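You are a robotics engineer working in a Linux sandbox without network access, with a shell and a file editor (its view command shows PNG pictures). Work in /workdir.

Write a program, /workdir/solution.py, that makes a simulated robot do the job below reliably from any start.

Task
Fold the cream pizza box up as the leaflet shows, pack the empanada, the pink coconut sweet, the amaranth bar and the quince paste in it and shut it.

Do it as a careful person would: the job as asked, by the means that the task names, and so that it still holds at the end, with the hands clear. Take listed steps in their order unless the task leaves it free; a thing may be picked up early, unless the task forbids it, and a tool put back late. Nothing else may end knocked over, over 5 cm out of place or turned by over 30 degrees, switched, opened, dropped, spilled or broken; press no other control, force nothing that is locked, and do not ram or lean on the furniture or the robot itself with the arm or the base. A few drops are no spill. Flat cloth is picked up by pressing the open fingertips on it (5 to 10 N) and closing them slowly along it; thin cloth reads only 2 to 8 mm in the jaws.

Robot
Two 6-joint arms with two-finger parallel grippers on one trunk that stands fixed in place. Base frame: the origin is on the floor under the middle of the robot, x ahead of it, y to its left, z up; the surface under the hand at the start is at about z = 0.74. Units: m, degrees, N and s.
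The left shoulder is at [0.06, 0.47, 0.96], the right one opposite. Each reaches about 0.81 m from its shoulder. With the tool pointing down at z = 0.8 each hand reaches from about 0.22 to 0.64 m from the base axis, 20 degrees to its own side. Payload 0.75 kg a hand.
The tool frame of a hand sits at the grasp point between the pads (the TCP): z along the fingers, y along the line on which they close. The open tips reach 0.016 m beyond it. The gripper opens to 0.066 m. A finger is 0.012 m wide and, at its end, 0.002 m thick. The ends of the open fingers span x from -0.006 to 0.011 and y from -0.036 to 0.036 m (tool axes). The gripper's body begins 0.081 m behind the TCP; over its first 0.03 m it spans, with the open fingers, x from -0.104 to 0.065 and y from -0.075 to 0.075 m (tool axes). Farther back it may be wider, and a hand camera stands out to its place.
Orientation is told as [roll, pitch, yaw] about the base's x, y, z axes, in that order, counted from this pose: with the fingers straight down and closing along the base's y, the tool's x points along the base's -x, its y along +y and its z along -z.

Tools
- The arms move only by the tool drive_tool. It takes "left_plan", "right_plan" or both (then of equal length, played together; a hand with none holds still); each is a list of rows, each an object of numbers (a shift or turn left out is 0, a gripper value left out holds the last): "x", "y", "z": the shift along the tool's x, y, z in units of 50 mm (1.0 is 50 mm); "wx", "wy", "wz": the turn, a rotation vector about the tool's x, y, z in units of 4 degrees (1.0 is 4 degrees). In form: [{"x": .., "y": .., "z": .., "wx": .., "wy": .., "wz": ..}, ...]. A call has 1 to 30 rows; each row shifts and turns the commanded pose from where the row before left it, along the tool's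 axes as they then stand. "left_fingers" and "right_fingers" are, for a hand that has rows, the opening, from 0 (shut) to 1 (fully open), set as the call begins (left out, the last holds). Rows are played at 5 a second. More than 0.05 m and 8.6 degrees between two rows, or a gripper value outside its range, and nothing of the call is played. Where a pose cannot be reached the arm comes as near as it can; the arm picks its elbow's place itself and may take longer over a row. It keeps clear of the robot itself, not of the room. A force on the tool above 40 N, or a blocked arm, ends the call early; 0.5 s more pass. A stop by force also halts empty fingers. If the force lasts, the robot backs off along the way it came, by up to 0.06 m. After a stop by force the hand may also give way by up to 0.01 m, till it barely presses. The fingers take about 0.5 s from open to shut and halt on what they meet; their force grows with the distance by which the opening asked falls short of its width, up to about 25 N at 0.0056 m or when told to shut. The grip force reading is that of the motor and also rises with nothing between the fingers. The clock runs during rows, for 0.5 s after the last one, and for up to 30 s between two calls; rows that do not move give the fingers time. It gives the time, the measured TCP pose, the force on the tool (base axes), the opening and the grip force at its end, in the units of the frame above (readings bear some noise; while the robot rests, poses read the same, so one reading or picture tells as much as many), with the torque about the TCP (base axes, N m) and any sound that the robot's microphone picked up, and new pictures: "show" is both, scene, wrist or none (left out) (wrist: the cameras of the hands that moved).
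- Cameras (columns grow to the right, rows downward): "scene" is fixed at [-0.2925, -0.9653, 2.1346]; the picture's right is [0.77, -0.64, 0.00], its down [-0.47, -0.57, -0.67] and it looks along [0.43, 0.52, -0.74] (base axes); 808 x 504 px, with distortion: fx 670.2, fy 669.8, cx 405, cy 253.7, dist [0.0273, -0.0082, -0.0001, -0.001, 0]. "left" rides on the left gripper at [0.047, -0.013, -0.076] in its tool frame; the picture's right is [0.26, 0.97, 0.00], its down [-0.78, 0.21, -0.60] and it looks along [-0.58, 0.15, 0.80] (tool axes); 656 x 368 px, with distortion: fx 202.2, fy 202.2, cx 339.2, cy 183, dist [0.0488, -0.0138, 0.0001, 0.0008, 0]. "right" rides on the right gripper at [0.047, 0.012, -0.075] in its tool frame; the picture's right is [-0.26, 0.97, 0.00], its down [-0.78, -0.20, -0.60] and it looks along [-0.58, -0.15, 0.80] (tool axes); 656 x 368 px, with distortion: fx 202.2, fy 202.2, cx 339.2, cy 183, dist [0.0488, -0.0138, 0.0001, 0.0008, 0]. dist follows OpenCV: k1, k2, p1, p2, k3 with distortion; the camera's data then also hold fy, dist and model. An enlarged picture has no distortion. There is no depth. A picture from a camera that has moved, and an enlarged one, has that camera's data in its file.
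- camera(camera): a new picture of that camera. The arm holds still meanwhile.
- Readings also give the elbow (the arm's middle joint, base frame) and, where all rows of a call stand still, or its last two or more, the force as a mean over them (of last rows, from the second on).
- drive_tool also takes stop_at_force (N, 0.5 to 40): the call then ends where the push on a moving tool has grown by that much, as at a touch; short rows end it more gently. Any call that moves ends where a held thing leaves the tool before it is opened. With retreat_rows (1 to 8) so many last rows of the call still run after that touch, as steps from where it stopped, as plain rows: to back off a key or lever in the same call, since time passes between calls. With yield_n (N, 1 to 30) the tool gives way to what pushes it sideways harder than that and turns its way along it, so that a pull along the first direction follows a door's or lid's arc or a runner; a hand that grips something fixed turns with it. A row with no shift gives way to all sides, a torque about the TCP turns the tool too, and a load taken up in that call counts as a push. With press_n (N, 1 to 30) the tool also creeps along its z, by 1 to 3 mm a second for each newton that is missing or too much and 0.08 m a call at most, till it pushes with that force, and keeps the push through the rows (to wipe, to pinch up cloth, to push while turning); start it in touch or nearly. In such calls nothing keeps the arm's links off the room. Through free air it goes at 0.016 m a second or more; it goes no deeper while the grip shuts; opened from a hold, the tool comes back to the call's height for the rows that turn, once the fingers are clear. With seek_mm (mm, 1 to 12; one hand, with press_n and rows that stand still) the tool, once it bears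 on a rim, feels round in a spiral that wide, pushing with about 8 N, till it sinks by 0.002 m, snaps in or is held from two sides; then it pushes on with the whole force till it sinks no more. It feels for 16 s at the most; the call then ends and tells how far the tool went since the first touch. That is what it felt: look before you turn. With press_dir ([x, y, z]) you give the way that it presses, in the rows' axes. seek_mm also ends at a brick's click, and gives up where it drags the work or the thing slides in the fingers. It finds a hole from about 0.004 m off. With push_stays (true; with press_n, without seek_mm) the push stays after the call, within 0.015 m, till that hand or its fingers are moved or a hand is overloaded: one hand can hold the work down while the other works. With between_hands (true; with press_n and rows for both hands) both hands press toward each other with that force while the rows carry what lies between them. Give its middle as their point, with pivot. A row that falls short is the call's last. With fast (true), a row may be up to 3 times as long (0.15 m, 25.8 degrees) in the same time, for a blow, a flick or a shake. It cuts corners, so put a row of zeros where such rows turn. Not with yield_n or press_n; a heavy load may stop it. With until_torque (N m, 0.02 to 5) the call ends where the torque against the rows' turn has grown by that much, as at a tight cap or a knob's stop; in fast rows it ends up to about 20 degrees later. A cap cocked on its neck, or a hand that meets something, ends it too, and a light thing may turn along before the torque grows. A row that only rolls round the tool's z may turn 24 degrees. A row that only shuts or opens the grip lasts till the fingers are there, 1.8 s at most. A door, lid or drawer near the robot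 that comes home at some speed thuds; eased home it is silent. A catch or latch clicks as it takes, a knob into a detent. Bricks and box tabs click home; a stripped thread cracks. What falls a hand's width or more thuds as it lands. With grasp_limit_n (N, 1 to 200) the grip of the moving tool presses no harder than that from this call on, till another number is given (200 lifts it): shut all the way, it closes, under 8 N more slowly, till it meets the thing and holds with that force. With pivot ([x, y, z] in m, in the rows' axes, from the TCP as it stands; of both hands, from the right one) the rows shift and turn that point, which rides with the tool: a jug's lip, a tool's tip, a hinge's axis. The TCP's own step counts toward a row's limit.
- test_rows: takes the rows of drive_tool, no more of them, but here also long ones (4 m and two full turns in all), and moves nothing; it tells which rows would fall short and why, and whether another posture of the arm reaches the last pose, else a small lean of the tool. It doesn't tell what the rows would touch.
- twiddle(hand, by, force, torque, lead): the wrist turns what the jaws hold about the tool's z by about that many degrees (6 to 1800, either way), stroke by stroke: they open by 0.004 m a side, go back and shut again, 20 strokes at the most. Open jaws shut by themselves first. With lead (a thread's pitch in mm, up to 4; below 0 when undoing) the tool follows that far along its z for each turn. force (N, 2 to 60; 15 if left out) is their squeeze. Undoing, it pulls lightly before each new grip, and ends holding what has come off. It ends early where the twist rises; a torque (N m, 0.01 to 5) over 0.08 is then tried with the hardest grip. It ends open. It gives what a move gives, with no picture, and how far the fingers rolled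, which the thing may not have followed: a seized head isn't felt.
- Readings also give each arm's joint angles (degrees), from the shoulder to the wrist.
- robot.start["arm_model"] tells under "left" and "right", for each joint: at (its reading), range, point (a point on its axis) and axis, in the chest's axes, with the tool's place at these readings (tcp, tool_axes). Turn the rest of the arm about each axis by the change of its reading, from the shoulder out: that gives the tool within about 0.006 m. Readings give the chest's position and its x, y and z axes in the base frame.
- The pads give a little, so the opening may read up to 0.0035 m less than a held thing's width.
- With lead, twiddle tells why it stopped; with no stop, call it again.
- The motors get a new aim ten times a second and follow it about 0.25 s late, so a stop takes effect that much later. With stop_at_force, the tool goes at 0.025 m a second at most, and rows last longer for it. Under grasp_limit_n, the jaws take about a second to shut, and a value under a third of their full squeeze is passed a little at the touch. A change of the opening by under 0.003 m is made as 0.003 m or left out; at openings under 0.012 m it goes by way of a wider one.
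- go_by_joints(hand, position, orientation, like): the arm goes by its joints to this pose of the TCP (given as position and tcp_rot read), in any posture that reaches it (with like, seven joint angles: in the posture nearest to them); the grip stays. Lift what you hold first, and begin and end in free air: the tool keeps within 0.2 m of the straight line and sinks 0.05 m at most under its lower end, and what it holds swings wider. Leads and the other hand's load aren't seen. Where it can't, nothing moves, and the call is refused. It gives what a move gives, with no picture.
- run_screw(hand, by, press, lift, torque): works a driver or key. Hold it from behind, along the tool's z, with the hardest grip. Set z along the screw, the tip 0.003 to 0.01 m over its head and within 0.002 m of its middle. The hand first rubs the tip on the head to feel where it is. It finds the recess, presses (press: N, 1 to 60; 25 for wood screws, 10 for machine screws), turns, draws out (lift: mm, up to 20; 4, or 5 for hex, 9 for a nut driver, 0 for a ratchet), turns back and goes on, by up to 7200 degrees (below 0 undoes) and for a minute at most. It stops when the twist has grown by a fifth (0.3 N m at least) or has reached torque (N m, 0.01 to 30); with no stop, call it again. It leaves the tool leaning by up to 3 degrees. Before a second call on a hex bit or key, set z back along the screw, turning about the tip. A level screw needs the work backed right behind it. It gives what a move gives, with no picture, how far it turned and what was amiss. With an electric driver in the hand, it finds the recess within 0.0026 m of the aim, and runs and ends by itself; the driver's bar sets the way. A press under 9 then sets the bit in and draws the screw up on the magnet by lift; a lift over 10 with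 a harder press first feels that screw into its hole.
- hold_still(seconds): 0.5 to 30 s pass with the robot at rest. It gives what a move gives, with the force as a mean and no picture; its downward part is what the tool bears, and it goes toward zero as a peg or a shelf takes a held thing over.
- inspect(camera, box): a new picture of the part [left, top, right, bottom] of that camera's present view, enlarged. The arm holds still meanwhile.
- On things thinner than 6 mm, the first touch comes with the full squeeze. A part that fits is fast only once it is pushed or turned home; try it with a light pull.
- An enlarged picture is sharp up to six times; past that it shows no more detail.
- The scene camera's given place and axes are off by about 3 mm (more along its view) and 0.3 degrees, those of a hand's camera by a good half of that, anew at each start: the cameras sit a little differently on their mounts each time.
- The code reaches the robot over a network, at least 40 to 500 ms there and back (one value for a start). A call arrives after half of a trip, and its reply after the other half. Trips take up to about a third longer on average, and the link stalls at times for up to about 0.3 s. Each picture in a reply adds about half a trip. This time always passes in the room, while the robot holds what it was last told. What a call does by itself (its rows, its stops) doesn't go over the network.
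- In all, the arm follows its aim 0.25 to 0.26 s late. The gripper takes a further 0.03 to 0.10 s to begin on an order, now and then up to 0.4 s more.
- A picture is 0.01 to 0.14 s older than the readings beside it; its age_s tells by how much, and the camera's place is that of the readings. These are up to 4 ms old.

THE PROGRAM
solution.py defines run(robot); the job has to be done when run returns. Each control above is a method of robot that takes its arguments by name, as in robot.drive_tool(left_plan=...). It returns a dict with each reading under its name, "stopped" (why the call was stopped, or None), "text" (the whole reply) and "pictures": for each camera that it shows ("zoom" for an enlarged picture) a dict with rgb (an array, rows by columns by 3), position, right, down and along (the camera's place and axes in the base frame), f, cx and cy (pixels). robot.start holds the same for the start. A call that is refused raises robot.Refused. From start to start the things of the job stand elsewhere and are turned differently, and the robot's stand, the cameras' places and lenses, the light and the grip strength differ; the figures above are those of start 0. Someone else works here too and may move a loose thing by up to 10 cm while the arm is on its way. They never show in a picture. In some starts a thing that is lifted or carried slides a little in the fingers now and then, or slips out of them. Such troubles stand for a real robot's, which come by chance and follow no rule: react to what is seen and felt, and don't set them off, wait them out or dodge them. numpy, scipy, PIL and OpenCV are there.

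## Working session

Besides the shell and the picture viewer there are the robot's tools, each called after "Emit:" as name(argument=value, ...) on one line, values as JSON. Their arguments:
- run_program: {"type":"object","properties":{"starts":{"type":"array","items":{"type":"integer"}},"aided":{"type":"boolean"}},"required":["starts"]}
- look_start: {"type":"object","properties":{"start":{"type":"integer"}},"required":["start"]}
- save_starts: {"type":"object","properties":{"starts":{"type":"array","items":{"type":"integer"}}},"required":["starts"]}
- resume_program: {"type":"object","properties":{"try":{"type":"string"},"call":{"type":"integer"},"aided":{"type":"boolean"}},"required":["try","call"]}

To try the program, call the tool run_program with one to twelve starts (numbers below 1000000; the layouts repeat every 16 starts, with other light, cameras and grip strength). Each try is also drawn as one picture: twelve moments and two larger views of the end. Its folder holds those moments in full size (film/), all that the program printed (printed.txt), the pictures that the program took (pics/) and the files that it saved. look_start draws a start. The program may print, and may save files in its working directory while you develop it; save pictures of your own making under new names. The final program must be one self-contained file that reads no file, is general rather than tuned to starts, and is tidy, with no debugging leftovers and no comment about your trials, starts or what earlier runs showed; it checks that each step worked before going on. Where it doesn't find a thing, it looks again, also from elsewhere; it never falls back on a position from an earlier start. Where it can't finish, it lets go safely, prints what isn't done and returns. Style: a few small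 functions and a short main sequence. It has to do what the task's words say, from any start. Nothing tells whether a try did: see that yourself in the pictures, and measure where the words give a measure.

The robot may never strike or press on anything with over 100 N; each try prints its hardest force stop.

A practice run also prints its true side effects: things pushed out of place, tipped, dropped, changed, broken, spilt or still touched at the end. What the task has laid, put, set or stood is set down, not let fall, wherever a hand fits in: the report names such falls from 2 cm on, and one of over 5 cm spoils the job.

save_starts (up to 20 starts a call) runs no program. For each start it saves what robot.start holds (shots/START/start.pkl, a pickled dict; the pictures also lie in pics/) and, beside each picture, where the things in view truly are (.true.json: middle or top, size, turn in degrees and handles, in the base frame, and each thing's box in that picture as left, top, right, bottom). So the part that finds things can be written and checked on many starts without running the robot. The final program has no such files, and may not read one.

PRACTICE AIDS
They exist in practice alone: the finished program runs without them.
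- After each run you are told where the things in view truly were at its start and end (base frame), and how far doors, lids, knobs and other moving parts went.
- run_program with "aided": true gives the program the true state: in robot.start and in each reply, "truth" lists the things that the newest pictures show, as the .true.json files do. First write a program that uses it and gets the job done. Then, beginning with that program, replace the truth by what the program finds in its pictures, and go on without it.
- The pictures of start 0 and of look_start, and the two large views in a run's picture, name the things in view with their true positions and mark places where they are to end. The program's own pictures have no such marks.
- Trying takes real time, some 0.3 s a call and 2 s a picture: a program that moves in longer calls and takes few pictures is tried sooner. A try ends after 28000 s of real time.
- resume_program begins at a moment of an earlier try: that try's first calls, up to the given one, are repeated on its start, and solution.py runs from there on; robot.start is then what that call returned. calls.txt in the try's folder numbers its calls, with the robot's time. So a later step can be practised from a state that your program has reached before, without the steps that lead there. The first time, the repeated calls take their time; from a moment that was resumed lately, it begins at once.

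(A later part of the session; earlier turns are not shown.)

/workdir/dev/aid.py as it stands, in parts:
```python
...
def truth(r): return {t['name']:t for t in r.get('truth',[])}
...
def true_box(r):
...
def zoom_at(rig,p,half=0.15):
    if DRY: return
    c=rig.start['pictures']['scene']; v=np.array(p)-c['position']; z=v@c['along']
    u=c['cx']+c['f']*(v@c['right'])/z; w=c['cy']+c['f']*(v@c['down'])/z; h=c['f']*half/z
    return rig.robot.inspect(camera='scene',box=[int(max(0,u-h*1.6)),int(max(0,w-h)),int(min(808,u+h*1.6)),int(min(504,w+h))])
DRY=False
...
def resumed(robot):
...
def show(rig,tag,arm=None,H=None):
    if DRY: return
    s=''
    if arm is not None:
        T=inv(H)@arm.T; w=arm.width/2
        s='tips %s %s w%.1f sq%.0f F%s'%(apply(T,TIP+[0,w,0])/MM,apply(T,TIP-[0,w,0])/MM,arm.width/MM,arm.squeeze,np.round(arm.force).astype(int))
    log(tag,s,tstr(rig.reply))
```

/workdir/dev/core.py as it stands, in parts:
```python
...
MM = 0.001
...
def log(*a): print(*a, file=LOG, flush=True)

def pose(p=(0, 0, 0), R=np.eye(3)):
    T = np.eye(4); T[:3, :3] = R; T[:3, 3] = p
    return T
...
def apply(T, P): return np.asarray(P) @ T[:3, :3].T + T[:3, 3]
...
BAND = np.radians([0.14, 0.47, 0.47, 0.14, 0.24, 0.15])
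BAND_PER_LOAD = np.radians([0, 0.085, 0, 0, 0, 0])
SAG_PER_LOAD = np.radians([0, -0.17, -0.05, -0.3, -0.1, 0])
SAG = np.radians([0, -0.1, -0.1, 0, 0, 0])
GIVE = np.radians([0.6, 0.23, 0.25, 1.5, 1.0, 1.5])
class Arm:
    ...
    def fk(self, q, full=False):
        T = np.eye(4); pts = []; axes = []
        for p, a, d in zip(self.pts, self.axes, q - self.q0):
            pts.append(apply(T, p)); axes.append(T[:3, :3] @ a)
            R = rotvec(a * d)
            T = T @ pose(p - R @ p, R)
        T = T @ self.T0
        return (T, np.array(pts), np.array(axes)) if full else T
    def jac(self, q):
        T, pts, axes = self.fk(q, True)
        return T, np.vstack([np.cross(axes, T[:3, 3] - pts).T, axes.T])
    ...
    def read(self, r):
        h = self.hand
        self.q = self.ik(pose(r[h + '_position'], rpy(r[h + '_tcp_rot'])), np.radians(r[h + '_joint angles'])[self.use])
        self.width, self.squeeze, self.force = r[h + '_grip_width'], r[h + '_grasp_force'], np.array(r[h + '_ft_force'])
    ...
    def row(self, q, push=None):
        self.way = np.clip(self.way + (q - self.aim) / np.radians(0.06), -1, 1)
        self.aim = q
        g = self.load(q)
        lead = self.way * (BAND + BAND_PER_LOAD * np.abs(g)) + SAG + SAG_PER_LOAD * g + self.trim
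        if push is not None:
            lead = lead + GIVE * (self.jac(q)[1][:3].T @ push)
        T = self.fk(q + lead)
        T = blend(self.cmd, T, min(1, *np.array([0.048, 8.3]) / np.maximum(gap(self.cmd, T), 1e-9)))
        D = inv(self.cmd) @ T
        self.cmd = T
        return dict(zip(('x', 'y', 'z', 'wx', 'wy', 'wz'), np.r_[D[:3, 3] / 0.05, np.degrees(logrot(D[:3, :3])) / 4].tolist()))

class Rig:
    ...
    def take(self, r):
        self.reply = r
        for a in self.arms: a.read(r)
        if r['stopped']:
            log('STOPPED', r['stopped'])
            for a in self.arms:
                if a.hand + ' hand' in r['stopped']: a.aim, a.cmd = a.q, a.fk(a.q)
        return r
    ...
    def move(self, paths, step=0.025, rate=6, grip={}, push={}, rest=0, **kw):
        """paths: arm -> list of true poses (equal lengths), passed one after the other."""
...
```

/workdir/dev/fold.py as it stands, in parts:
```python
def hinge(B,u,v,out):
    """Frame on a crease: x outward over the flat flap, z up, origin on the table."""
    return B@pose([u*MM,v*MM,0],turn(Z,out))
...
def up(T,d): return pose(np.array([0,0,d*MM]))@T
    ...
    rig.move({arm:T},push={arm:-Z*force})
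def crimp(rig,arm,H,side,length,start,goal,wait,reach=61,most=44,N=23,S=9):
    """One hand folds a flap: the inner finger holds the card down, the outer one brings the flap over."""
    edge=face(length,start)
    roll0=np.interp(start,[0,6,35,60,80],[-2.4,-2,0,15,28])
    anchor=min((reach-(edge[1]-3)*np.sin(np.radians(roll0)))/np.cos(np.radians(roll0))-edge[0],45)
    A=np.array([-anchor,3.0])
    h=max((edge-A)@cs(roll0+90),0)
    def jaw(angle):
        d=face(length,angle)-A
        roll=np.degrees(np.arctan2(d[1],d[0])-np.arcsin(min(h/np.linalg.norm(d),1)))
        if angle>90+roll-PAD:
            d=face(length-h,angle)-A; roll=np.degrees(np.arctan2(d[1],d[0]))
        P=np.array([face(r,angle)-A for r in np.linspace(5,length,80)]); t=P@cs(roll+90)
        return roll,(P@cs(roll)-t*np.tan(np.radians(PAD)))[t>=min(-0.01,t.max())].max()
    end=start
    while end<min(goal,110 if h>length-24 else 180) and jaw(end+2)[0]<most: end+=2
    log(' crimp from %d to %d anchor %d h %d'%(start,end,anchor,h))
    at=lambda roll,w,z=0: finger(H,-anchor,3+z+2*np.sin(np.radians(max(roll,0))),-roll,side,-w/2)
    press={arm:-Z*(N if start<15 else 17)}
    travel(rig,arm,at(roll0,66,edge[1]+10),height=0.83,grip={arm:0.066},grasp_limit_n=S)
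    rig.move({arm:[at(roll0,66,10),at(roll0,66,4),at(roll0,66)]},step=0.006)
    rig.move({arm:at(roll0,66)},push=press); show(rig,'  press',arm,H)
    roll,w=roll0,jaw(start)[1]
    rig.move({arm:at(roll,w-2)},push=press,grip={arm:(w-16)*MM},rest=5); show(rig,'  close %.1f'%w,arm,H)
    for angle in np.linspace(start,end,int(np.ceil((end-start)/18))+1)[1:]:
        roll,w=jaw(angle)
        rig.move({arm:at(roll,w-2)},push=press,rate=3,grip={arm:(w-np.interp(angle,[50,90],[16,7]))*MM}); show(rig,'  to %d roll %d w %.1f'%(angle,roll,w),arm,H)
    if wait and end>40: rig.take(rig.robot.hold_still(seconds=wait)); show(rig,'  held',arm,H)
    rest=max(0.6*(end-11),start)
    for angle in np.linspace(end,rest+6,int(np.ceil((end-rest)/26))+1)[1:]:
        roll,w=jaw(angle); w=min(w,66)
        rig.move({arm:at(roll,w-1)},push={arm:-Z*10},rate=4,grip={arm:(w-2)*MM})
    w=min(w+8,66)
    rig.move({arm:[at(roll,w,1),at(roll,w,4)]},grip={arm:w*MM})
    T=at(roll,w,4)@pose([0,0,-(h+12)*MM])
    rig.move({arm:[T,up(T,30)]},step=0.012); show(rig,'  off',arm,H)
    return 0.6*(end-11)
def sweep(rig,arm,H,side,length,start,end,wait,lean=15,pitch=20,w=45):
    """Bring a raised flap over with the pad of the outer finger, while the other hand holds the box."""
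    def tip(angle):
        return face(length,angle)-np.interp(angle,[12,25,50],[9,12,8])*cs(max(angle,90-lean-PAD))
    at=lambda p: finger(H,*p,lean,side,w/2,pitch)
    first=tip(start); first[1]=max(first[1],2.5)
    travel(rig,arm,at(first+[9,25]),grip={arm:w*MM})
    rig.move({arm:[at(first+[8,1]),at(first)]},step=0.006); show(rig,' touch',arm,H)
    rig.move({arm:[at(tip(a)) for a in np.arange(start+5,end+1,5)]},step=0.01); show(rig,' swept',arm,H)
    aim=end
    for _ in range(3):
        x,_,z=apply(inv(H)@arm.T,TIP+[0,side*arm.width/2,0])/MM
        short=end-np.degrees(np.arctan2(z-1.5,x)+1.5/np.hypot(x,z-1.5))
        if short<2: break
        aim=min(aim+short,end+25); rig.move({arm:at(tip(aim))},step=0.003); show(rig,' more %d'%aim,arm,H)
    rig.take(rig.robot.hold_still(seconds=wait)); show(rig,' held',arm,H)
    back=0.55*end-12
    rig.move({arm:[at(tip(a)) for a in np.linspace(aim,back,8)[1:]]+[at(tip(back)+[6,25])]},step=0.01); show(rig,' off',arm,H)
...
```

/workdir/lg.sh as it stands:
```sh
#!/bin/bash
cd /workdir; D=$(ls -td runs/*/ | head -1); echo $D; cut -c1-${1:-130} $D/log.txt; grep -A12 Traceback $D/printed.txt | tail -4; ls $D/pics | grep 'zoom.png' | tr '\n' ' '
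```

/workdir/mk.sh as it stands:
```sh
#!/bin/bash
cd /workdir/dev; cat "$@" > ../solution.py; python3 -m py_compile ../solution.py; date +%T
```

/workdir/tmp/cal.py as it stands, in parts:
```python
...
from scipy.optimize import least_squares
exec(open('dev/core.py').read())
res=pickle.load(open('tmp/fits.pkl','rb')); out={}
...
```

Emit:
resume_program(try="016_start1", call=11, aided=true)

```text
start 1: the program ran to its end; ended at 139 s after 70 calls; force stops 0; side effects: none; picture: runs/019_start1/film.png
truly, at the start (base frame, m): cream pizza box middle [0.428, 0.063, 0.741], turned 1.0 degrees; empanada middle [0.444, -0.359, 0.759], turned -163.0 degrees; cream pizza box inside top [0.428, 0.065, 0.743], turned 1.0 degrees; pink coconut sweet middle [0.413, -0.279, 0.759], turned 107.0 degrees; amaranth bar middle [0.512, -0.249, 0.758], turned -167.0 degrees; quince paste middle [0.542, -0.328, 0.758], turned -159.0 degrees; cream pizza box left side middle [0.322, 0.062, 0.741], turned to 0.0 degrees (shut 90.0, open 0.0); sweets board middle [0.478, -0.303, 0.744], turned 107.0 degrees; cream pizza box left front ear middle [0.323, -0.05, 0.741], turned to -0.0 degrees (shut 90.0, open 0.0); cream pizza box front wall middle [0.429, -0.048, 0.741], turned to -0.0 degrees (shut 90.0, open 0.0); cream pizza box wall top middle [0.429, -0.076, 0.741], turned to -0.0 degrees (shut 90.0, open 0.0); cream pizza box left back ear middle [0.321, 0.173, 0.741], turned to 0.0 degrees (shut 90.0, open 0.0); cream pizza box back wall middle [0.427, 0.175, 0.741], turned to -0.0 degrees (shut 90.0, open 0.0); cream pizza box inner wall middle [0.43, -0.103, 0.741], turned to 0.0 degrees (shut 90.0, open 0.0); cream pizza box right side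 middle [0.534, 0.065, 0.741], turned to 0.0 degrees (shut 90.0, open 0.0); cream pizza box right front ear middle [0.535, -0.048, 0.741], turned to -0.0 degrees (shut 90.0, open 0.0)
truly, at the end (base frame, m): cream pizza box middle [0.412, 0.099, 0.742], turned 1.0 degrees; empanada middle [0.444, -0.359, 0.759], turned -163.0 degrees; cream pizza box inside top [0.412, 0.101, 0.743], turned 1.0 degrees; pink coconut sweet middle [0.413, -0.279, 0.759], turned 107.0 degrees; amaranth bar middle [0.512, -0.249, 0.758], turned -167.0 degrees; quince paste middle [0.542, -0.328, 0.758], turned -159.0 degrees; cream pizza box lid flap middle [0.404, 0.416, 0.751], turned to 27.2 degrees (shut 90.0, open 0.0); cream pizza box lid middle [0.406, 0.317, 0.741], turned to 0.0 degrees (shut 90.0, open 0.0); cream pizza box left lid wing middle [0.313, 0.317, 0.751], turned to 30.9 degrees (shut 90.0, open 0.0); cream pizza box right lid wing middle [0.502, 0.322, 0.744], turned to 6.9 degrees (shut 90.0, open 0.0); cream pizza box back wall middle [0.409, 0.211, 0.742], turned to -0.0 degrees (shut 90.0, open 0.0); cream pizza box right back ear middle [0.514, 0.213, 0.75], turned to 0.0 degrees (shut 90.0, open 0.0); cream pizza box left back ear middle [0.303, 0.207, 0.744], turned to 0.0 degrees (shut 90.0, open 0.0); sweets board middle [0.478, -0.303, 0.744], turned 107.0 degrees; cream pizza box inner wall middle [0.416, -0.067, 0.742], turned to -0.0 degrees (shut 90.0, open 0.0); cream pizza box right side middle [0.517, 0.102, 0.75], turned to 19.0 degrees (shut 90.0, open 0.0)
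truly, parts that move: cream pizza box left side turns from 90 (shut) to 0 (open) degrees: 0 at the start, 0 to 16.3 on the way, 4.9 at the end; cream pizza box left front ear turns from 90 (shut) to 0 (open) degrees: -0 at the start, -0 to -0 on the way, 0 at the end; cream pizza box front wall turns from 90 (shut) to 0 (open) degrees: -0 at the start, -0 to 0.1 on the way, 0.1 at the end; cream pizza box wall top turns from 90 (shut) to 0 (open) degrees: -0 at the start, -0 to -0 on the way, -0 at the end; cream pizza box left back ear turns from 90 (shut) to 0 (open) degrees: 0 at the start, 0 to 0 on the way, 0 at the end; cream pizza box back wall turns from 90 (shut) to 0 (open) degrees: -0 at the start, -0.1 to -0 on the way, -0 at the end; cream pizza box inner wall turns from 90 (shut) to 0 (open) degrees: 0 at the start, 0 to 0 on the way, -0 at the end; cream pizza box right side turns from 90 (shut) to 0 (open) degrees: 0 at the start, 0 to 33.3 on the way, 19 at the end
```

```bash
cd /workdir && ./lg.sh 140
```

```text
runs/019_start1/
right side
 crimp from 0 to 52 anchor 11 h 0
  press tips [53.5  0.2  0.4] [-11.7   0.3   3.1] w65.2 sq0 F[11 -7 27] box(408,111,741|1 t0) 
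  close 61.0 tips [46.   2.1  0.7] [-13.5   1.8   3.2] w59.6 sq9 F[ 18 -12  12] box(406,112,741|1 t0) 
  to 17 roll 11 w 60.3 tips [42.1  3.7 14.2] [-15.7   3.1   3.5] w58.8 sq8 F[ 19 -11  12] box(404,113,741|1 t0) SR16 
  to 34 roll 25 w 58.8 tips [35.9  4.  27.7] [-16.2   3.4   4. ] w57.2 sq8 F[ 14 -10  14] box(404,113,741|1 t0) SR33 
STOPPED stopped in row 5 (left hand): the held thing left the tool; the commanded pose is now the measured one
  to 52 roll 40 w 56.5 tips [18.   5.2 29.7] [-13.2   4.6   4.6] w40.0 sq0 F[-1  3  1] box(399,114,741|2 t0) SR19 
  held tips [18.6  5.2 30.4] [-13.2   4.5   4.9] w40.8 sq0 F[0 2 1] box(398,114,741|2 t0) 
  off tips [47.6 -2.5 84.8] [-12.8  -3.3  59.2] w65.6 sq0 F[ 0  1 -7] box(397,112,742|1 t0) 
left side
 crimp from 0 to 52 anchor 11 h 0
  press tips [-10.8  -1.1   3.3] [54.1 -0.8  0.1] w65.0 sq0 F[ 5 -7 19] box(397,112,742|1 t0) 
  close 61.0 tips [-7.9 -1.1  3. ] [50.8 -1.3  0.5] w58.8 sq8 F[-9  8 18] box(395,112,741|1 t0) 
  to 17 roll 11 w 60.3 tips [-8.5 -1.1  3.3] [48.5 -1.2 14.1] w58.0 sq8 F[-12  10  18] box(396,112,741|1 t0) SL16 
  to 34 roll 25 w 58.8 tips [-9.1 -0.5  3.7] [29.  -0.8 20.4] w41.6 sq0 F[-8  7 14] box(397,111,741|1 t0) SL5 
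  to 52 roll 40 w 56.5 tips [-9.5 -0.6  3.9] [22.  -0.6 28.2] w39.8 sq0 F[-14  10  19] box(397,111,741|1 t0) 
  held tips [-9.7 -0.4  4. ] [21.6 -0.5 28.3] w39.6 sq0 F[-12   7  18] box(397,111,741|1 t0) 
  off tips [-19.5   4.3  56.5] [41.7  4.3 80.2] w65.6 sq0 F[-3  2 -8] box(405,110,742|2 t0) 
right lid wing
 crimp from 0 to 60 anchor 20 h 0
  press tips [43.5 -3.   0.5] [-22.1  -3.3   3.2] w65.6 sq0 F[13 -3 22] box(405,110,742|2 t0) 
  close 61.0 tips [37.7 -2.6  0.9] [-23.4  -2.9   3.4] w61.2 sq8 F[16 -4  5] box(404,111,742|2 t0) 
  to 15 roll 7 w 60.4 tips [34.1 -1.2 10.2] [-25.9  -1.7   3.5] w60.4 sq7 F[16 -4  6] box(402,111,742|2 t0) WR13 
  to 30 roll 17 w 58.9 tips [25.1 -0.5 18.5] [-26.8  -1.1   3.6] w54.0 sq0 F[11 -5 10] box(402,112,742|2 t0) WR7 
  to 45 roll 27 w 56.5 tips [13.8  0.7 22.7] [-23.2  -0.2   4. ] w41.4 sq0 F[ 1 -4  7] box(405,113,742|2 t0) 
  to 60 roll 38 w 53.3 tips [ 8.4  0.5 26.9] [-22.3  -0.1   4.1] w38.2 sq0 F[ 3  4 18] box(406,113,742|2 t0) 
  held tips [ 7.6  0.4 26.3] [-22.3  -0.1   4.2] w37.2 sq0 F[ 3  5 19] box(406,113,742|2 t0) 
  off tips [40.2 -3.6 80.4] [-20.6  -4.2  55.8] w65.6 sq0 F[ 0 -1 -8] box(404,113,742|2 t0) 
left lid wing
 crimp from 0 to 60 anchor 20 h 0
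  press tips [-19.2   3.3   3.3] [45.8  3.8  0.3] w65.0 sq0 F[ 4  0 12] box(404,113,742|2 t0) 
  close 61.0 tips [-18.    3.    3.3] [42.7  3.3  0.9] w60.8 sq8 F[-9  1 16] box(403,113,742|2 t0) 
  to 15 roll 7 w 60.4 tips [-18.1   3.1   3.4] [41.5  3.4 10.8] w60.0 sq8 F[-16   4  21] box(403,113,742|2 t0) WL15 
  to 30 roll 17 w 58.9 tips [-17.8   3.1   3.7] [37.9  3.4 20.7] w58.2 sq8 F[-18   5  23] box(403,113,742|2 t0) WL30 
  to 45 roll 27 w 56.5 tips [-19.1   3.3   3.7] [30.7  3.5 29. ] w55.8 sq9 F[-19   4  25] box(403,113,742|2 t0) WL44 
  to 60 roll 38 w 53.3 tips [-20.9   3.8   4.1] [20.6  3.7 35.8] w52.2 sq7 F[-22   3  29] box(404,112,742|2 t0) WL59 
  held tips [-21.6   3.9   4. ] [19.9  3.8 35.7] w52.2 sq8 F[-15   3  28] box(405,112,742|2 t0) 
  off tips [-27.2   3.7  53.3] [34.8  3.7 75.9] w66.0 sq0 F[-3  0 -8] box(411,111,742|1 t0) WL31 
lid flap
 crimp from 0 to 60 anchor 20 h 0
  press tips [-24.4  -1.8   4. ] [41.2  0.5  0.3] w65.8 sq0 F[ 6  1 20] box(411,111,742|1 t0) 
  close 61.0 tips [-16.5  -1.1   3.3] [40.6  0.7  0.5] w57.2 sq7 F[-9 10 22] box(411,112,742|1 t0) 
  to 15 roll 7 w 60.4 tips [-19.1   0.    3.5] [35.7  1.9  9.6] w55.2 sq8 F[-9  7 18] box(412,109,742|2 t0) LF13 
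  to 30 roll 17 w 58.9 tips [-19.1  -0.    3.8] [32.8  1.7 18.5] w54.0 sq7 F[-8 10 17] box(412,109,742|2 t0) LF26 
  to 45 roll 27 w 56.5 tips [-19.4  -0.1   3.9] [27.4  1.5 26.6] w52.0 sq9 F[-5  9 21] box(412,109,742|2 t0) LF40 
  to 60 roll 37 w 53.2 tips [-19.5  -0.2   4.3] [20.6  1.4 33.5] w49.6 sq8 F[-12  14  25] box(412,108,742|2 t0) LF53 
  held tips [-19.8  -0.4   4.3] [20.2  1.2 33.5] w49.6 sq9 F[-12  14  23] box(412,108,742|2 t0) 
  off tips [-28.8  -1.3  53.2] [33.4 -0.4 75.4] w66.0 sq0 F[-3  1 -8] box(412,99,742|1 t0) LF27 
```

```bash
cd /workdir && python3 - <<'E'
s=open('dev/fold.py').read()
a=s.index("    for angle in np.linspace(start,end,int(np.ceil((end-start)/18))+1)[1:]:"); b=s.index('def sweep(')
new='''    for angle in np.linspace(start,end,int(np.ceil((end-start)/18))+1)[1:]:
        roll,w=jaw(angle)
        r=rig.move({arm:at(roll,w-2)},push=press,rate=4,grip={arm:(w-np.interp(angle,[50,90],[16,7]))*MM}); show(rig,'  to %d roll %d w %.1f'%(angle,roll,w),arm,H)
        if not DRY and (r['stopped'] or angle<60 and arm.width/MM<w-10): end=0; break
    if wait and end>40: rig.take(rig.robot.hold_still(seconds=wait)); show(rig,'  held',arm,H)
    rest=max(0.6*(end-11),start)
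    for angle in np.linspace(end,rest+6,int(np.ceil((end-rest)/26))+1)[1:] if end else []:
        roll,w=jaw(angle); w=min(w,66)
        rig.move({arm:at(roll,w-1)},push={arm:-Z*8},rate=4,grip={arm:(w-1)*MM})
    if not end: w=arm.width/MM
    rig.move({arm:at(roll,w,4)},grip={arm:(w+3)*MM},rest=1)
    w=min(w+10,66)
    T=at(roll,w,5)@pose([0,0,-(h+12)*MM])
    rig.move({arm:[at(roll,w,5),T,up(T,30)]},step=0.012,grip={arm:w*MM}); show(rig,'  off',arm,H)
    return 0.6*(end-11)
'''
s=s[:a]+new+s[b:]
s=s.replace("; show(rig,'  press',arm,H)","").replace("N=23,S=9","N=24,S=10")
open('dev/fold.py','w').write(s)
E
cat > dev/e6.py <<'E'
def run(robot):
    rig,at,more=resumed(robot); L,R=rig.arms
    box=lambda: true_box(rig.reply)
    ang=lambda n: truth(rig.reply)['cream pizza box '+n]['now']
    robot.camera(camera='scene')
    for name,u,v,out,side,length,goal in (('right lid wing',77.3,230,0,1,40.7,160),('left side',-81.5,30,180,-1,49.2,142)):
        log(name); a=0
        for k in range(5):
            got=crimp(rig,L,hinge(box(),u,v,out),side,length,a,goal,3); a=ang(name)
            if got>75: break
        zoom_at(rig,apply(box(),[0,0.1,0.02]),0.2)
E
./mk.sh core.py aid.py cal.py fold.py e6.py
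```

```text
12:22:13
```

Emit:
resume_program(try="016_start1", call=11, aided=true)

```text
start 1: the program ran to its end; ended at 158 s after 93 calls; force stops 2, the hardest at 43 N; side effects: none; picture: runs/020_start1/film.png
truly, at the start (base frame, m): cream pizza box middle [0.428, 0.063, 0.741], turned 1.0 degrees; empanada middle [0.444, -0.359, 0.759], turned -163.0 degrees; cream pizza box inside top [0.428, 0.065, 0.743], turned 1.0 degrees; pink coconut sweet middle [0.413, -0.279, 0.759], turned 107.0 degrees; amaranth bar middle [0.512, -0.249, 0.758], turned -167.0 degrees; quince paste middle [0.542, -0.328, 0.758], turned -159.0 degrees; cream pizza box left side middle [0.322, 0.062, 0.741], turned to 0.0 degrees (shut 90.0, open 0.0); sweets board middle [0.478, -0.303, 0.744], turned 107.0 degrees; cream pizza box left front ear middle [0.323, -0.05, 0.741], turned to -0.0 degrees (shut 90.0, open 0.0); cream pizza box front wall middle [0.429, -0.048, 0.741], turned to -0.0 degrees (shut 90.0, open 0.0); cream pizza box wall top middle [0.429, -0.076, 0.741], turned to -0.0 degrees (shut 90.0, open 0.0); cream pizza box left back ear middle [0.321, 0.173, 0.741], turned to 0.0 degrees (shut 90.0, open 0.0); cream pizza box back wall middle [0.427, 0.175, 0.741], turned to -0.0 degrees (shut 90.0, open 0.0); cream pizza box inner wall middle [0.43, -0.103, 0.741], turned to 0.0 degrees (shut 90.0, open 0.0); cream pizza box right side middle [0.534, 0.065, 0.741], turned to 0.0 degrees (shut 90.0, open 0.0); cream pizza box right front ear middle [0.535, -0.048, 0.741], turned to -0.0 degrees (shut 90.0, open 0.0)
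truly, at the end (base frame, m): cream pizza box middle [0.446, 0.117, 0.742], turned 15.0 degrees; empanada middle [0.444, -0.359, 0.759], turned -163.0 degrees; cream pizza box inside top [0.445, 0.119, 0.743], turned 15.0 degrees; pink coconut sweet middle [0.413, -0.279, 0.759], turned 107.0 degrees; amaranth bar middle [0.512, -0.249, 0.758], turned -167.0 degrees; quince paste middle [0.542, -0.328, 0.758], turned -159.0 degrees; cream pizza box left side middle [0.346, 0.091, 0.754], turned to 29.1 degrees (shut 90.0, open 0.0); cream pizza box left back ear middle [0.318, 0.198, 0.753], turned to -0.0 degrees (shut 90.0, open 0.0); cream pizza box back wall middle [0.417, 0.225, 0.742], turned to -0.0 degrees (shut 90.0, open 0.0); cream pizza box left front ear middle [0.376, -0.018, 0.753], turned to -0.1 degrees (shut 90.0, open 0.0); cream pizza box front wall middle [0.475, 0.01, 0.742], turned to 0.1 degrees (shut 90.0, open 0.0); cream pizza box left lid wing middle [0.296, 0.305, 0.742], turned to 0.1 degrees (shut 90.0, open 0.0); cream pizza box wall top middle [0.482, -0.017, 0.742], turned to 0.1 degrees (shut 90.0, open 0.0); cream pizza box right side middle [0.548, 0.145, 0.742], turned to 0.0 degrees (shut 90.0, open 0.0); cream pizza box lid middle [0.389, 0.327, 0.741], turned to 0.0 degrees (shut 90.0, open 0.0); cream pizza box inner wall middle [0.489, -0.044, 0.742], turned to 0.1 degrees (shut 90.0, open 0.0)
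truly, parts that move: cream pizza box left side turns from 90 (shut) to 0 (open) degrees: 0 at the start, 0 to 56.5 on the way, 29.1 at the end; cream pizza box left front ear turns from 90 (shut) to 0 (open) degrees: -0 at the start, -0.1 to -0 on the way, -0.1 at the end; cream pizza box front wall turns from 90 (shut) to 0 (open) degrees: -0 at the start, -0 to 0.3 on the way, 0.1 at the end; cream pizza box wall top turns from 90 (shut) to 0 (open) degrees: -0 at the start, -0 to 0.2 on the way, 0.1 at the end; cream pizza box left back ear turns from 90 (shut) to 0 (open) degrees: 0 at the start, 0 to 0 on the way, -0 at the end; cream pizza box back wall turns from 90 (shut) to 0 (open) degrees: -0 at the start, -0.5 to 0.2 on the way, -0 at the end; cream pizza box inner wall turns from 90 (shut) to 0 (open) degrees: 0 at the start, 0 to 0.1 on the way, 0.1 at the end; cream pizza box right side turns from 90 (shut) to 0 (open) degrees: 0 at the start, 0 to 0 on the way, 0 at the end
```

```bash
cd /workdir && ./lg.sh 140
```

```text
runs/020_start1/
right lid wing
 crimp from 0 to 66 anchor 20 h 0
  close 61.0 tips [37.8  0.2  0.9] [-22.6   0.2   3.2] w60.4 sq8 F[18 -5 11] box(407,112,742|1 t0) 
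  to 16 roll 8 w 60.3 tips [34.2  1.7 11.1] [-24.9   1.4   3.4] w59.6 sq9 F[18 -5 11] box(406,112,742|1 t0) WR15 
  to 33 roll 19 w 58.5 tips [27.6  2.2 21.6] [-24.5   2.    4.1] w55.0 sq8 F[12 -4 10] box(405,113,742|1 t0) WR30 
  to 49 roll 30 w 55.6 tips [11.   3.4 23.1] [-22.7   2.8   3.9] w38.8 sq0 F[-1  0 13] box(404,113,742|2 t0) WR11 
  off tips [16.3  0.4 74.1] [-25.6   0.5  49.1] w48.8 sq0 F[ 0  2 -6] box(404,112,742|2 t0) 
 crimp from 10 to 78 anchor 20 h 6
  close 60.5 tips [38.   0.2  1.9] [-22.8   0.2   3.4] w60.8 sq8 F[17 -4 12] box(404,112,742|2 t0) 
  to 27 roll 9 w 59.0 tips [32.7  1.3 12.7] [-25.6   0.8   3.6] w59.0 sq10 F[17 -3 12] box(402,113,742|2 t0) WR28 
  to 44 roll 20 w 56.3 tips [17.1  3.9 18.8] [-23.9   3.6   4. ] w43.6 sq7 F[10 -4 10] box(396,112,742|4 t0) WR34 
  off tips [21.1 -0.2 74.6] [-28.7  -0.1  55.9] w53.2 sq0 F[-2  0 -8] box(394,111,742|5 t0) WR18 
 crimp from 18 to 88 anchor 22 h 11
  close 60.1 tips [31.6  0.4  2.8] [-18.    0.4   3.7] w49.6 sq0 F[ 5 -1 -1] box(390,111,742|5 t0) 
  to 35 roll 9 w 57.9 tips [23.6  2.2 10.6] [-19.    2.    3.5] w43.2 sq5 F[15 -3  4] box(388,111,742|6 t0) WR31 
  off tips [25.1  0.7 70.4] [-27.4   0.8  61.5] w53.2 sq0 F[-1  1 -9] box(385,111,742|7 t0) WR19 
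 crimp from 19 to 89 anchor 22 h 11
  close 60.0 tips [28.2  1.3  2.3] [-19.8   1.2   3.3] w48.0 sq7 F[10 -1  2] box(382,110,742|8 t0) 
  to 36 roll 9 w 57.8 tips [24.1  1.8 10.5] [-17.5   1.6   3.6] w42.2 sq2 F[13 -4  6] box(380,110,742|8 t0) WR32 
  off tips [25.2  1.  69.7] [-26.2   1.   60.8] w52.2 sq0 F[-3  1 -8] box(377,109,742|9 t0) WR18 
 crimp from 18 to 88 anchor 22 h 11
  close 60.1 tips [36.2  0.5  2.3] [-21.4   0.2   3.2] w57.6 sq8 F[10 -3  7] box(377,109,742|9 t0) 
  to 35 roll 9 w 57.9 tips [24.6  2.9 11. ] [-18.6   2.6   3.7] w43.8 sq4 F[11 -3  4] box(373,109,742|10 t0) WR30 
  off tips [27.  -0.3 70.4] [-25.9  -0.3  60.9] w53.8 sq0 F[-2  0 -8] box(370,108,742|11 t0) WR18 
left side
 crimp from 0 to 56 anchor 11 h 0
  close 61.0 tips [-11.9   1.    3. ] [49.4  0.1  0.2] w61.4 sq9 F[-6  3 22] box(370,108,741|11 t0) 
  to 14 roll 8 w 60.5 tips [-12.    0.6   3.1] [48.2 -0.2 11.5] w60.8 sq10 F[-9  6 25] box(370,108,741|11 t0) SL14 
  to 28 roll 19 w 59.4 tips [-12.2   0.8   3.3] [44.2 -0.  22.6] w59.6 sq9 F[-10   4  25] box(370,108,741|11 t0) SL28 
  to 42 roll 31 w 57.9 tips [-12.4   0.8   3.6] [37.5 -0.1 32.5] w57.6 sq9 F[-14   8  30] box(370,108,741|11 t0) SL42 
  to 56 roll 43 w 55.8 tips [-12.4   1.    4. ] [28.5  0.1 40.7] w55.0 sq10 F[-18  11  34] box(370,108,741|11 t0) SL56 
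  held tips [-12.8   1.1   4. ] [28.1  0.2 40.7] w55.0 sq10 F[-15   9  34] box(371,108,741|11 t0) 
STOPPED stopped in row 1 (left hand): the force on the tool passed its limit at 43 N (the readings are from after the stop); the commanded p
  off tips [-21.3   3.1  56.8] [39.6  2.8 82.4] w66.0 sq0 F[-1  0 -8] box(375,109,742|11 t0) SL29 
 crimp from 28 to 88 anchor 17 h 21
STOPPED stopped in row 1 (left hand): the force on the tool passed its limit at 40 N (the readings are from after the stop); the commanded p
  close 59.2 tips [-15.6  -0.7   3.3] [42.6 -0.9  3.3] w58.2 sq9 F[-6  5 12] box(374,109,741|11 t0) SL30 
  to 43 roll 10 w 56.9 tips [-8.2 -0.7  3.4] [35.5 -1.  11.4] w44.4 sq5 F[-11  10  12] box(378,110,741|11 t0) SL45 
  off tips [-24.6   2.6  78.1] [29.   2.8 87.4] w54.4 sq0 F[-2  2 -8] box(395,111,742|12 t0) SL29 
 crimp from 29 to 89 anchor 17 h 21
  close 59.2 tips [-13.7  -2.2   3. ] [41.9 -2.5  3.1] w55.6 sq9 F[-8  4 15] box(395,111,741|12 t0) 
  to 44 roll 10 w 56.8 tips [-9.6 -1.6  3.7] [36.4 -1.9 12.3] w46.8 sq6 F[-12  10  14] box(398,112,741|12 t0) SL44 
  off tips [-24.3   2.9  79.6] [31.9  3.1 89.4] w57.0 sq0 F[-3  1 -8] box(411,111,742|13 t0) SL29 
 crimp from 29 to 89 anchor 17 h 21
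  close 59.2 tips [-12.5  -0.5   3.1] [42.3 -0.7  3.1] w54.8 sq8 F[-6  5 13] box(410,112,741|13 t0) 
  to 44 roll 10 w 56.8 tips [-7.2 -1.   3.4] [36.4 -1.2 11.5] w44.4 sq5 F[-11   9  11] box(414,113,741|13 t0) SL43 
  off tips [-23.9   3.6  78.4] [29.4  3.8 87.9] w54.2 sq0 F[-2  2 -7] box(428,114,742|14 t0) SL30 
 crimp from 29 to 89 anchor 17 h 21
  close 59.2 tips [-12.3  -0.5   3. ] [42.1 -0.7  3.1] w54.4 sq8 F[-7  5 13] box(427,114,741|14 t0) 
  to 44 roll 10 w 56.7 tips [-7.4 -0.3  3.5] [36.6 -0.7 11.7] w44.8 sq6 F[-12   9  13] box(430,115,741|14 t0) SL43 
  off tips [-23.6   2.7  78.7] [30.4  2.9 88.3] w54.8 sq0 F[-2  2 -7] box(446,117,742|15 t0) SL29 
072_zoom.png 130_zoom.png 
```

```bash
cd /workdir && python3 - <<'E'
s=open('dev/core.py').read()
s=s.replace('''        lead = self.way * (BAND + BAND_PER_LOAD * np.abs(g)) + SAG + SAG_PER_LOAD * g + self.trim
        if push is not None:
            lead = lead + GIVE * (self.jac(q)[1][:3].T @ push)
        T = self.fk(q + lead)''','''        lead = self.way * (BAND + BAND_PER_LOAD * np.abs(g))
        if push is not None:
            J = self.jac(q)[1]
            felt = np.linalg.lstsq(J.T, lead / GIVE, rcond=None)[0][2]
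            lead = lead + GIVE * (J[:3].T @ (push - 0.6 * felt * Z))
        T = self.fk(q + lead + SAG + SAG_PER_LOAD * g + self.trim)''')
open('dev/core.py','w').write(s)
s=open('dev/fold.py').read()
s=s.replace("        if not DRY and (r['stopped'] or angle<60 and arm.width/MM<w-10): end=0; break\n","")
s=s.replace("grip={arm:(w-np.interp(angle,[50,90],[16,7]))*MM}","grip={arm:(w-np.interp(h,[4,15],[14,6]))*MM}")
s=s.replace("grip={arm:(w-16)*MM},rest=5","grip={arm:(w-np.interp(h,[4,15],[14,6]))*MM},rest=5")
s=s.replace("N=24,S=10","N=22,S=10").replace("(N if start<15 else 17)","(N if start<15 else 19)")
open('dev/fold.py','w').write(s)
E
./mk.sh core.py aid.py cal.py fold.py e6.py
```

```text
12:26:36
```

Emit:
resume_program(try="016_start1", call=11, aided=true)

```text
start 1: the program ran to its end; ended at 252 s after 147 calls; force stops 0; side effects: none; picture: runs/021_start1/film.png
truly, at the start (base frame, m): cream pizza box middle [0.428, 0.063, 0.741], turned 1.0 degrees; empanada middle [0.444, -0.359, 0.759], turned -163.0 degrees; cream pizza box inside top [0.428, 0.065, 0.743], turned 1.0 degrees; pink coconut sweet middle [0.413, -0.279, 0.759], turned 107.0 degrees; amaranth bar middle [0.512, -0.249, 0.758], turned -167.0 degrees; quince paste middle [0.542, -0.328, 0.758], turned -159.0 degrees; cream pizza box left side middle [0.322, 0.062, 0.741], turned to 0.0 degrees (shut 90.0, open 0.0); sweets board middle [0.478, -0.303, 0.744], turned 107.0 degrees; cream pizza box left front ear middle [0.323, -0.05, 0.741], turned to -0.0 degrees (shut 90.0, open 0.0); cream pizza box front wall middle [0.429, -0.048, 0.741], turned to -0.0 degrees (shut 90.0, open 0.0); cream pizza box wall top middle [0.429, -0.076, 0.741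], turned to -0.0 degrees (shut 90.0, open 0.0); cream pizza box left back ear middle [0.321, 0.173, 0.741], turned to 0.0 degrees (shut 90.0, open 0.0); cream pizza box back wall middle [0.427, 0.175, 0.741], turned to -0.0 degrees (shut 90.0, open 0.0); cream pizza box inner wall middle [0.43, -0.103, 0.741], turned to 0.0 degrees (shut 90.0, open 0.0); cream pizza box right side middle [0.534, 0.065, 0.741], turned to 0.0 degrees (shut 90.0, open 0.0); cream pizza box right front ear middle [0.535, -0.048, 0.741], turned to -0.0 degrees (shut 90.0, open 0.0)
truly, at the end (base frame, m): cream pizza box middle [0.489, 0.122, 0.742], turned 5.0 degrees; empanada middle [0.444, -0.359, 0.759], turned -163.0 degrees; cream pizza box inside top [0.489, 0.124, 0.743], turned 5.0 degrees; pink coconut sweet middle [0.413, -0.279, 0.759], turned 107.0 degrees; amaranth bar middle [0.512, -0.249, 0.758], turned -167.0 degrees; quince paste middle [0.542, -0.328, 0.758], turned -159.0 degrees; cream pizza box left side middle [0.388, 0.114, 0.757], turned to 38.0 degrees (shut 90.0, open 0.0); cream pizza box left back ear middle [0.379, 0.224, 0.757], turned to 0.0 degrees (shut 90.0, open 0.0); cream pizza box left front ear middle [0.398, 0.001, 0.757], turned to 0.0 degrees (shut 90.0, open 0.0); cream pizza box back wall middle [0.479, 0.233, 0.742], turned to 0.0 degrees (shut 90.0, open 0.0); cream pizza box front wall middle [0.498, 0.011, 0.742], turned to 0.0 degrees (shut 90.0, open 0.0); cream pizza box wall top middle [0.501, -0.017, 0.742], turned to 0.0 degrees (shut 90.0, open 0.0); cream pizza box left lid wing middle [0.374, 0.334, 0.742], turned to 0.1 degrees (shut 90.0, open 0.0); cream pizza box right side middle [0.595, 0.131, 0.742], turned to 0.1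 degrees (shut 90.0, open 0.0); cream pizza box inner wall middle [0.503, -0.044, 0.742], turned to 0.0 degrees (shut 90.0, open 0.0); cream pizza box lid middle [0.47, 0.339, 0.741], turned to -0.0 degrees (shut 90.0, open 0.0)
truly, parts that move: cream pizza box left side turns from 90 (shut) to 0 (open) degrees: 0 at the start, 0 to 69.5 on the way, 38 at the end; cream pizza box left front ear turns from 90 (shut) to 0 (open) degrees: -0 at the start, -0 to -0 on the way, 0 at the end; cream pizza box front wall turns from 90 (shut) to 0 (open) degrees: -0 at the start, -0 to 0.2 on the way, 0 at the end; cream pizza box wall top turns from 90 (shut) to 0 (open) degrees: -0 at the start, -0 to -0 on the way, 0 at the end; cream pizza box left back ear turns from 90 (shut) to 0 (open) degrees: 0 at the start, 0 to 0 on the way, 0 at the end; cream pizza box back wall turns from 90 (shut) to 0 (open) degrees: -0 at the start, -0.1 to -0 on the way, 0 at the end; cream pizza box inner wall turns from 90 (shut) to 0 (open) degrees: 0 at the start, 0 to 0 on the way, 0 at the end; cream pizza box right side turns from 90 (shut) to 0 (open) degrees: 0 at the start, 0 to 0.1 on the way, 0.1 at the end
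```

```bash
cd /workdir && ./lg.sh 140
```

```text
runs/021_start1/
right lid wing
 crimp from 0 to 66 anchor 20 h 0
  close 61.0 tips [38.5  0.2  1.3] [-22.1   0.3   3.3] w60.6 sq9 F[16 -4 15] box(408,112,742|1 t0) 
  to 16 roll 8 w 60.3 tips [34.2  1.8 11.1] [-25.1   1.6   3.3] w59.8 sq10 F[18 -5 15] box(406,112,742|1 t0) WR15 
  to 33 roll 19 w 58.5 tips [28.7  2.1 22.2] [-26.2   1.8   3.8] w58.0 sq9 F[17 -6 16] box(406,113,742|1 t0) WR32 
  to 49 roll 30 w 55.6 tips [10.2  2.  24. ] [-25.3   1.5   3.9] w40.8 sq0 F[-1  0 16] box(406,113,742|1 t0) WR16 
  to 66 roll 42 w 51.8 tips [ 4.9  1.  27.7] [-22.6   0.8   4.2] w36.2 sq0 F[-1  1 19] box(408,113,742|1 t0) 
  held tips [ 4.2  0.6 27.6] [-22.7   0.7   4.3] w35.6 sq0 F[ 0  2 17] box(408,113,742|1 t0) 
  off tips [34.4 -0.2 75.7] [-25.8  -0.3  49.6] w65.6 sq0 F[-2  1 -9] box(408,113,742|1 t0) 
 crimp from 15 to 83 anchor 21 h 9
  close 60.2 tips [36.2  0.4  2. ] [-23.2   0.3   3.2] w59.4 sq9 F[18 -3 14] box(408,113,742|1 t0) 
  to 32 roll 9 w 58.3 tips [30.9  1.5 12.8] [-25.6   1.1   3.4] w57.2 sq10 F[18 -4 14] box(407,114,742|1 t0) WR34 
  to 49 roll 20 w 55.2 tips [20.6  2.9 20.7] [-26.1   2.5   4. ] w49.6 sq7 F[ 9 -2 12] box(403,114,742|2 t0) WR47 
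  to 66 roll 31 w 51.0 tips [13.3  3.1 26.7] [-24.3   2.3   4.2] w43.8 sq2 F[ 7 -2 11] box(402,114,742|2 t0) WR59 
  to 83 roll 43 w 45.8 tips [ 5.3  2.6 28.9] [-21.7   1.9   4.6] w36.4 sq2 F[ 6 -1 13] box(398,113,742|3 t0) WR62 
  held tips [ 5.1  2.5 29. ] [-21.8   1.9   4.6] w36.4 sq1 F[ 6  1 13] box(398,113,742|3 t0) 
  off tips [31.2  0.3 79.7] [-30.    0.3  56.9] w65.4 sq0 F[-2  1 -9] box(396,113,742|3 t0) WR33 
 crimp from 32 to 110 anchor 26 h 19
  close 59.4 tips [30.1  0.7  3.7] [-26.5   0.8   3.4] w56.6 sq7 F[10 -2 12] box(395,113,742|3 t0) WR36 
  to 48 roll 8 w 56.2 tips [23.1  2.  11. ] [-27.8   1.6   3.6] w51.4 sq0 F[16 -5 13] box(394,113,742|3 t0) WR53 
  to 64 roll 17 w 51.8 tips [14.6  2.1 16.4] [-28.3   1.7   3.8] w44.8 sq0 F[14 -6 13] box(394,113,742|3 t0) WR72 
  to 79 roll 25 w 46.4 tips [ 8.3  2.1 20.9] [-28.1   1.6   3.8] w40.2 sq0 F[ 7 -6 12] box(394,113,742|3 t0) WR86 
  to 95 roll 33 w 39.9 tips [ 1.1  1.9 22.9] [-27.5   1.4   4.2] w34.2 sq1 F[-1  3 15] box(394,113,742|3 t0) WR100 
  to 110 roll 41 w 32.5 tips [-5.8  1.4 21. ] [-25.5   1.3   4.4] w25.8 sq0 F[ 6 -1 13] box(394,113,742|4 t0) WR111 
  held tips [-6.2  1.4 21.1] [-25.7   1.3   4.5] w25.6 sq0 F[ 7  0 12] box(394,113,742|4 t0) 
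  off tips [21.5  0.8 85.9] [-36.2   0.8  66.8] w60.8 sq0 F[-2  2 -8] box(392,114,742|3 t0) WR62 
 crimp from 62 to 110 anchor 33 h 17
  close 59.6 tips [15.9  2.5 18.5] [-35.6   2.1   3.6] w53.6 sq0 F[15 -5 13] box(391,115,742|4 t0) WR70 
  to 78 roll 23 w 53.4 tips [ 8.5  3.  23.1] [-35.5   2.    3.9] w48.0 sq0 F[10 -5 11] box(391,115,742|4 t0) WR84 
  to 94 roll 30 w 46.0 tips [-2.3  2.6 22.9] [-35.2   1.8   4.1] w38.0 sq0 F[ 8  0 10] box(391,115,742|4 t0) WR103 
  to 110 roll 37 w 37.5 tips [-9.3  2.  22.7] [-34.7   1.7   4.2] w31.4 sq1 F[-3  3 19] box(391,115,742|4 t0) WR116 
  held tips [-9.7  1.7 22.7] [-34.6   1.6   4.2] w31.0 sq0 F[-2  2 18] box(391,115,742|4 t0) 
  off tips [17.9  1.1 87.6] [-44.4   0.7  65.7] w66.0 sq0 F[-1  1 -9] box(391,115,742|4 t0) WR67 
 crimp from 67 to 161 anchor 34 h 15
  close 59.7 tips [14.7  1.8 21.7] [-35.8   1.6   3.7] w53.6 sq0 F[13 -6 12] box(391,115,742|4 t0) WR77 
  to 82 roll 26 w 53.2 tips [ 7.2  2.3 25.3] [-35.8   1.3   4. ] w48.0 sq0 F[ 8 -2 11] box(391,115,742|4 t0) WR91 
  to 98 roll 33 w 45.5 tips [-3.   1.6 25.5] [-35.9   1.3   4.2] w39.2 sq0 F[-2  3 16] box(391,115,742|4 t0) WR107 
  to 114 roll 39 w 36.7 tips [-11.8   1.   23.1] [-35.5   0.8   4. ] w30.4 sq0 F[ 1  1 18] box(391,115,742|4 t0) WR122 
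  to 129 roll 42 w 27.4 tips [-19.    0.8  18.2] [-34.1   0.8   4.5] w20.4 sq1 F[ 5 -1 15] box(391,115,742|4 t0) WR140 
  to 145 roll 42 w 20.5 tips [-24.4   0.7  13.1] [-33.9   0.7   4.6] w12.8 sq0 F[ 7  1 16] box(390,115,742|4 t0) WR156 
  to 161 roll 33 w 14.0 tips [-28.3   0.9  10.3] [-37.4   0.8   4.4] w10.8 sq10 F[ 2  5 14] box(389,115,742|4 t0) WR164 
  held tips [-28.3   0.8  10.2] [-37.3   0.7   4.3] w10.8 sq10 F[ 1  5 18] box(389,115,742|4 t0) 
  off tips [-2.1  0.7 92.1] [-50.4   1.1  61.6] w57.2 sq0 F[-2  2 -7] box(384,113,742|5 t0) WR96 
left side
 crimp from 0 to 56 anchor 11 h 0
  close 61.0 tips [-10.1  -0.1   2.9] [49.6 -0.7  0.1] w59.8 sq8 F[-8  7 19] box(384,113,741|5 t0) 
  to 14 roll 8 w 60.5 tips [-10.2   0.    3.3] [48.4 -0.6 11.7] w59.2 sq9 F[-11   9  21] box(384,113,741|5 t0) SL14 
  to 28 roll 19 w 59.4 tips [-10.6   0.2   3.6] [44.1 -0.4 22.7] w58.0 sq10 F[-13   8  21] box(384,113,741|5 t0) SL27 
  to 42 roll 31 w 57.9 tips [-10.1  -0.    3.8] [38.  -0.7 32.5] w56.0 sq9 F[-15   9  23] box(384,113,741|5 t0) SL41 
STOPPED stopped in row 3 (left hand): the held thing left the tool; the commanded pose is now the measured one
  to 56 roll 43 w 55.8 tips [-6.6 -0.9  4.3] [23.4 -1.1 32. ] w40.8 sq0 F[1 0 3] box(387,113,741|5 t0) SL23 
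  held tips [-6.6 -0.8  4.6] [23.7 -1.1 32.5] w41.2 sq0 F[ 0 -1  2] box(387,113,741|5 t0) 
  off tips [-18.6   2.8  58. ] [42.2  2.4 83.8] w66.0 sq0 F[-3  2 -7] box(396,114,742|5 t0) 
 crimp from 22 to 80 anchor 15 h 16
  close 59.6 tips [-12.7  -2.1   3.2] [41.5 -2.5  2.2] w54.2 sq2 F[-7  6  6] box(398,115,741|5 t0) 
  to 37 roll 10 w 57.9 tips [-12.9  -1.8   3.4] [37.6 -2.2 11.8] w51.2 sq1 F[-10   9   6] box(401,115,741|5 t0) SL36 
  to 51 roll 20 w 55.4 tips [-15.6  -1.1   3.8] [32.6 -1.5 21.1] w51.2 sq1 F[-11   9   6] box(405,114,741|5 t0) SL41 
  to 66 roll 32 w 52.3 tips [-16.2  -0.7   4.2] [22.9 -1.1 27.3] w45.4 sq0 F[-12   9   7] box(414,115,741|5 t0) SL23 
  to 80 roll 43 w 48.8 tips [-16.7  -0.4   4.5] [14.4 -0.8 32.1] w41.6 sq0 F[-14   9   8] box(415,115,741|5 t0) 
  held tips [-17.5   0.2   4.4] [13.5 -0.2 32.1] w41.6 sq0 F[-11   6   7] box(416,115,741|5 t0) 
  off tips [-27.4   3.   74.8] [35.6  2.7 94. ] w65.8 sq0 F[-2  2 -7] box(418,116,741|5 t0) 
 crimp from 22 to 80 anchor 15 h 17
  close 59.6 tips [-12.   -1.3   3.3] [43.2 -1.8  2.2] w55.2 sq3 F[-9  7  8] box(419,116,741|5 t0) 
  to 37 roll 10 w 57.8 tips [-12.9  -0.8   3.4] [38.8 -1.2 11.9] w52.4 sq1 F[-11  11   7] box(421,115,741|5 t0) SL37 
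  to 51 roll 20 w 55.3 tips [-14.8   0.5   3.9] [32.   0.2 20.8] w49.8 sq1 F[-11   9   7] box(427,115,741|5 t0) SL43 
  to 66 roll 32 w 52.2 tips [-16.6   0.8   4. ] [22.9  0.4 27.1] w45.8 sq0 F[-13  10   7] box(434,115,741|5 t0) SL47 
  to 80 roll 43 w 48.6 tips [-18.4   1.    4.6] [14.4  0.7 33.9] w44.0 sq6 F[-16  11   9] box(438,116,741|5 t0) SL58 
  held tips [-19.2   1.2   4.9] [13.6  0.8 34. ] w43.8 sq6 F[-12   7   7] box(438,115,741|5 t0) 
  off tips [-27.9   3.2  74.9] [35.3  3.1 94. ] w66.0 sq0 F[-2  2 -7] box(440,117,742|5 t0) SL30 
 crimp from 29 to 89 anchor 17 h 21
  close 59.2 tips [-14.8  -0.7   3.3] [39.8 -0.8  2.9] w54.6 sq4 F[-8  6  8] box(441,117,741|5 t0) SL32 
  to 44 roll 10 w 56.7 tips [-14.9  -0.4   3.6] [35.1 -0.7 12.2] w50.8 sq1 F[-11  10   7] box(443,117,741|5 t0) SL44 
  to 59 roll 20 w 53.4 tips [-17.1  -0.8   3.9] [28.4 -1.2 20.2] w48.4 sq1 F[-12   9   6] box(450,117,741|5 t0) SL48 
  to 74 roll 31 w 49.4 tips [-17.7  -0.4   4.3] [20.2 -0.7 26.2] w43.8 sq1 F[-14   9   7] box(459,118,741|5 t0) 
  to 89 roll 42 w 44.8 tips [-20.    1.6   6.3] [11.2  1.2 33.2] w41.2 sq6 F[-10   5   7] box(462,117,741|5 t0) SL60 
  held tips [-20.4   1.8   6.4] [10.8  1.4 33.3] w41.2 sq5 F[-10   5  10] box(462,117,741|5 t0) 
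  off tips [-29.9   3.8  80.1] [32.8  3.5 97.3] w65.0 sq0 F[-2  1 -7] box(464,119,742|5 t0) SL33 
 crimp from 32 to 96 anchor 18 h 24
  close 59.0 tips [-15.5  -0.1   3.4] [38.3 -0.5  3.2] w53.8 sq2 F[-11   8   6] box(465,120,741|5 t0) SL35 
  to 48 roll 10 w 56.0 tips [-15.3   0.2   3.6] [33.6  0.1 12.6] w49.8 sq0 F[-12   9   6] box(467,119,741|5 t0) SL48 
  to 64 roll 21 w 52.0 tips [-17.1   0.8   3.8] [26.3  0.6 20.3] w46.4 sq1 F[-14   9   8] box(474,119,741|5 t0) SL54 
  to 80 roll 32 w 47.1 tips [-19.5   1.1   4.6] [16.1  0.9 26.2] w41.6 sq2 F[-17  10   7] box(484,120,741|5 t0) SL56 
  to 96 roll 43 w 41.5 tips [-21.6   3.    7.4] [ 6.4  2.7 32.7] w37.8 sq5 F[-20  12  11] box(488,119,741|5 t0) SL69 
  held tips [-22.2   3.1   7.5] [ 5.6  2.9 32.9] w37.6 sq5 F[-17   9  11] box(488,119,741|5 t0) 
  off tips [-32.9   4.4  83.9] [ 28.3   4.2 101.1] w63.6 sq0 F[-2  0 -7] box(489,122,742|5 t0) SL38 
109_zoom.png 192_zoom.png 
```

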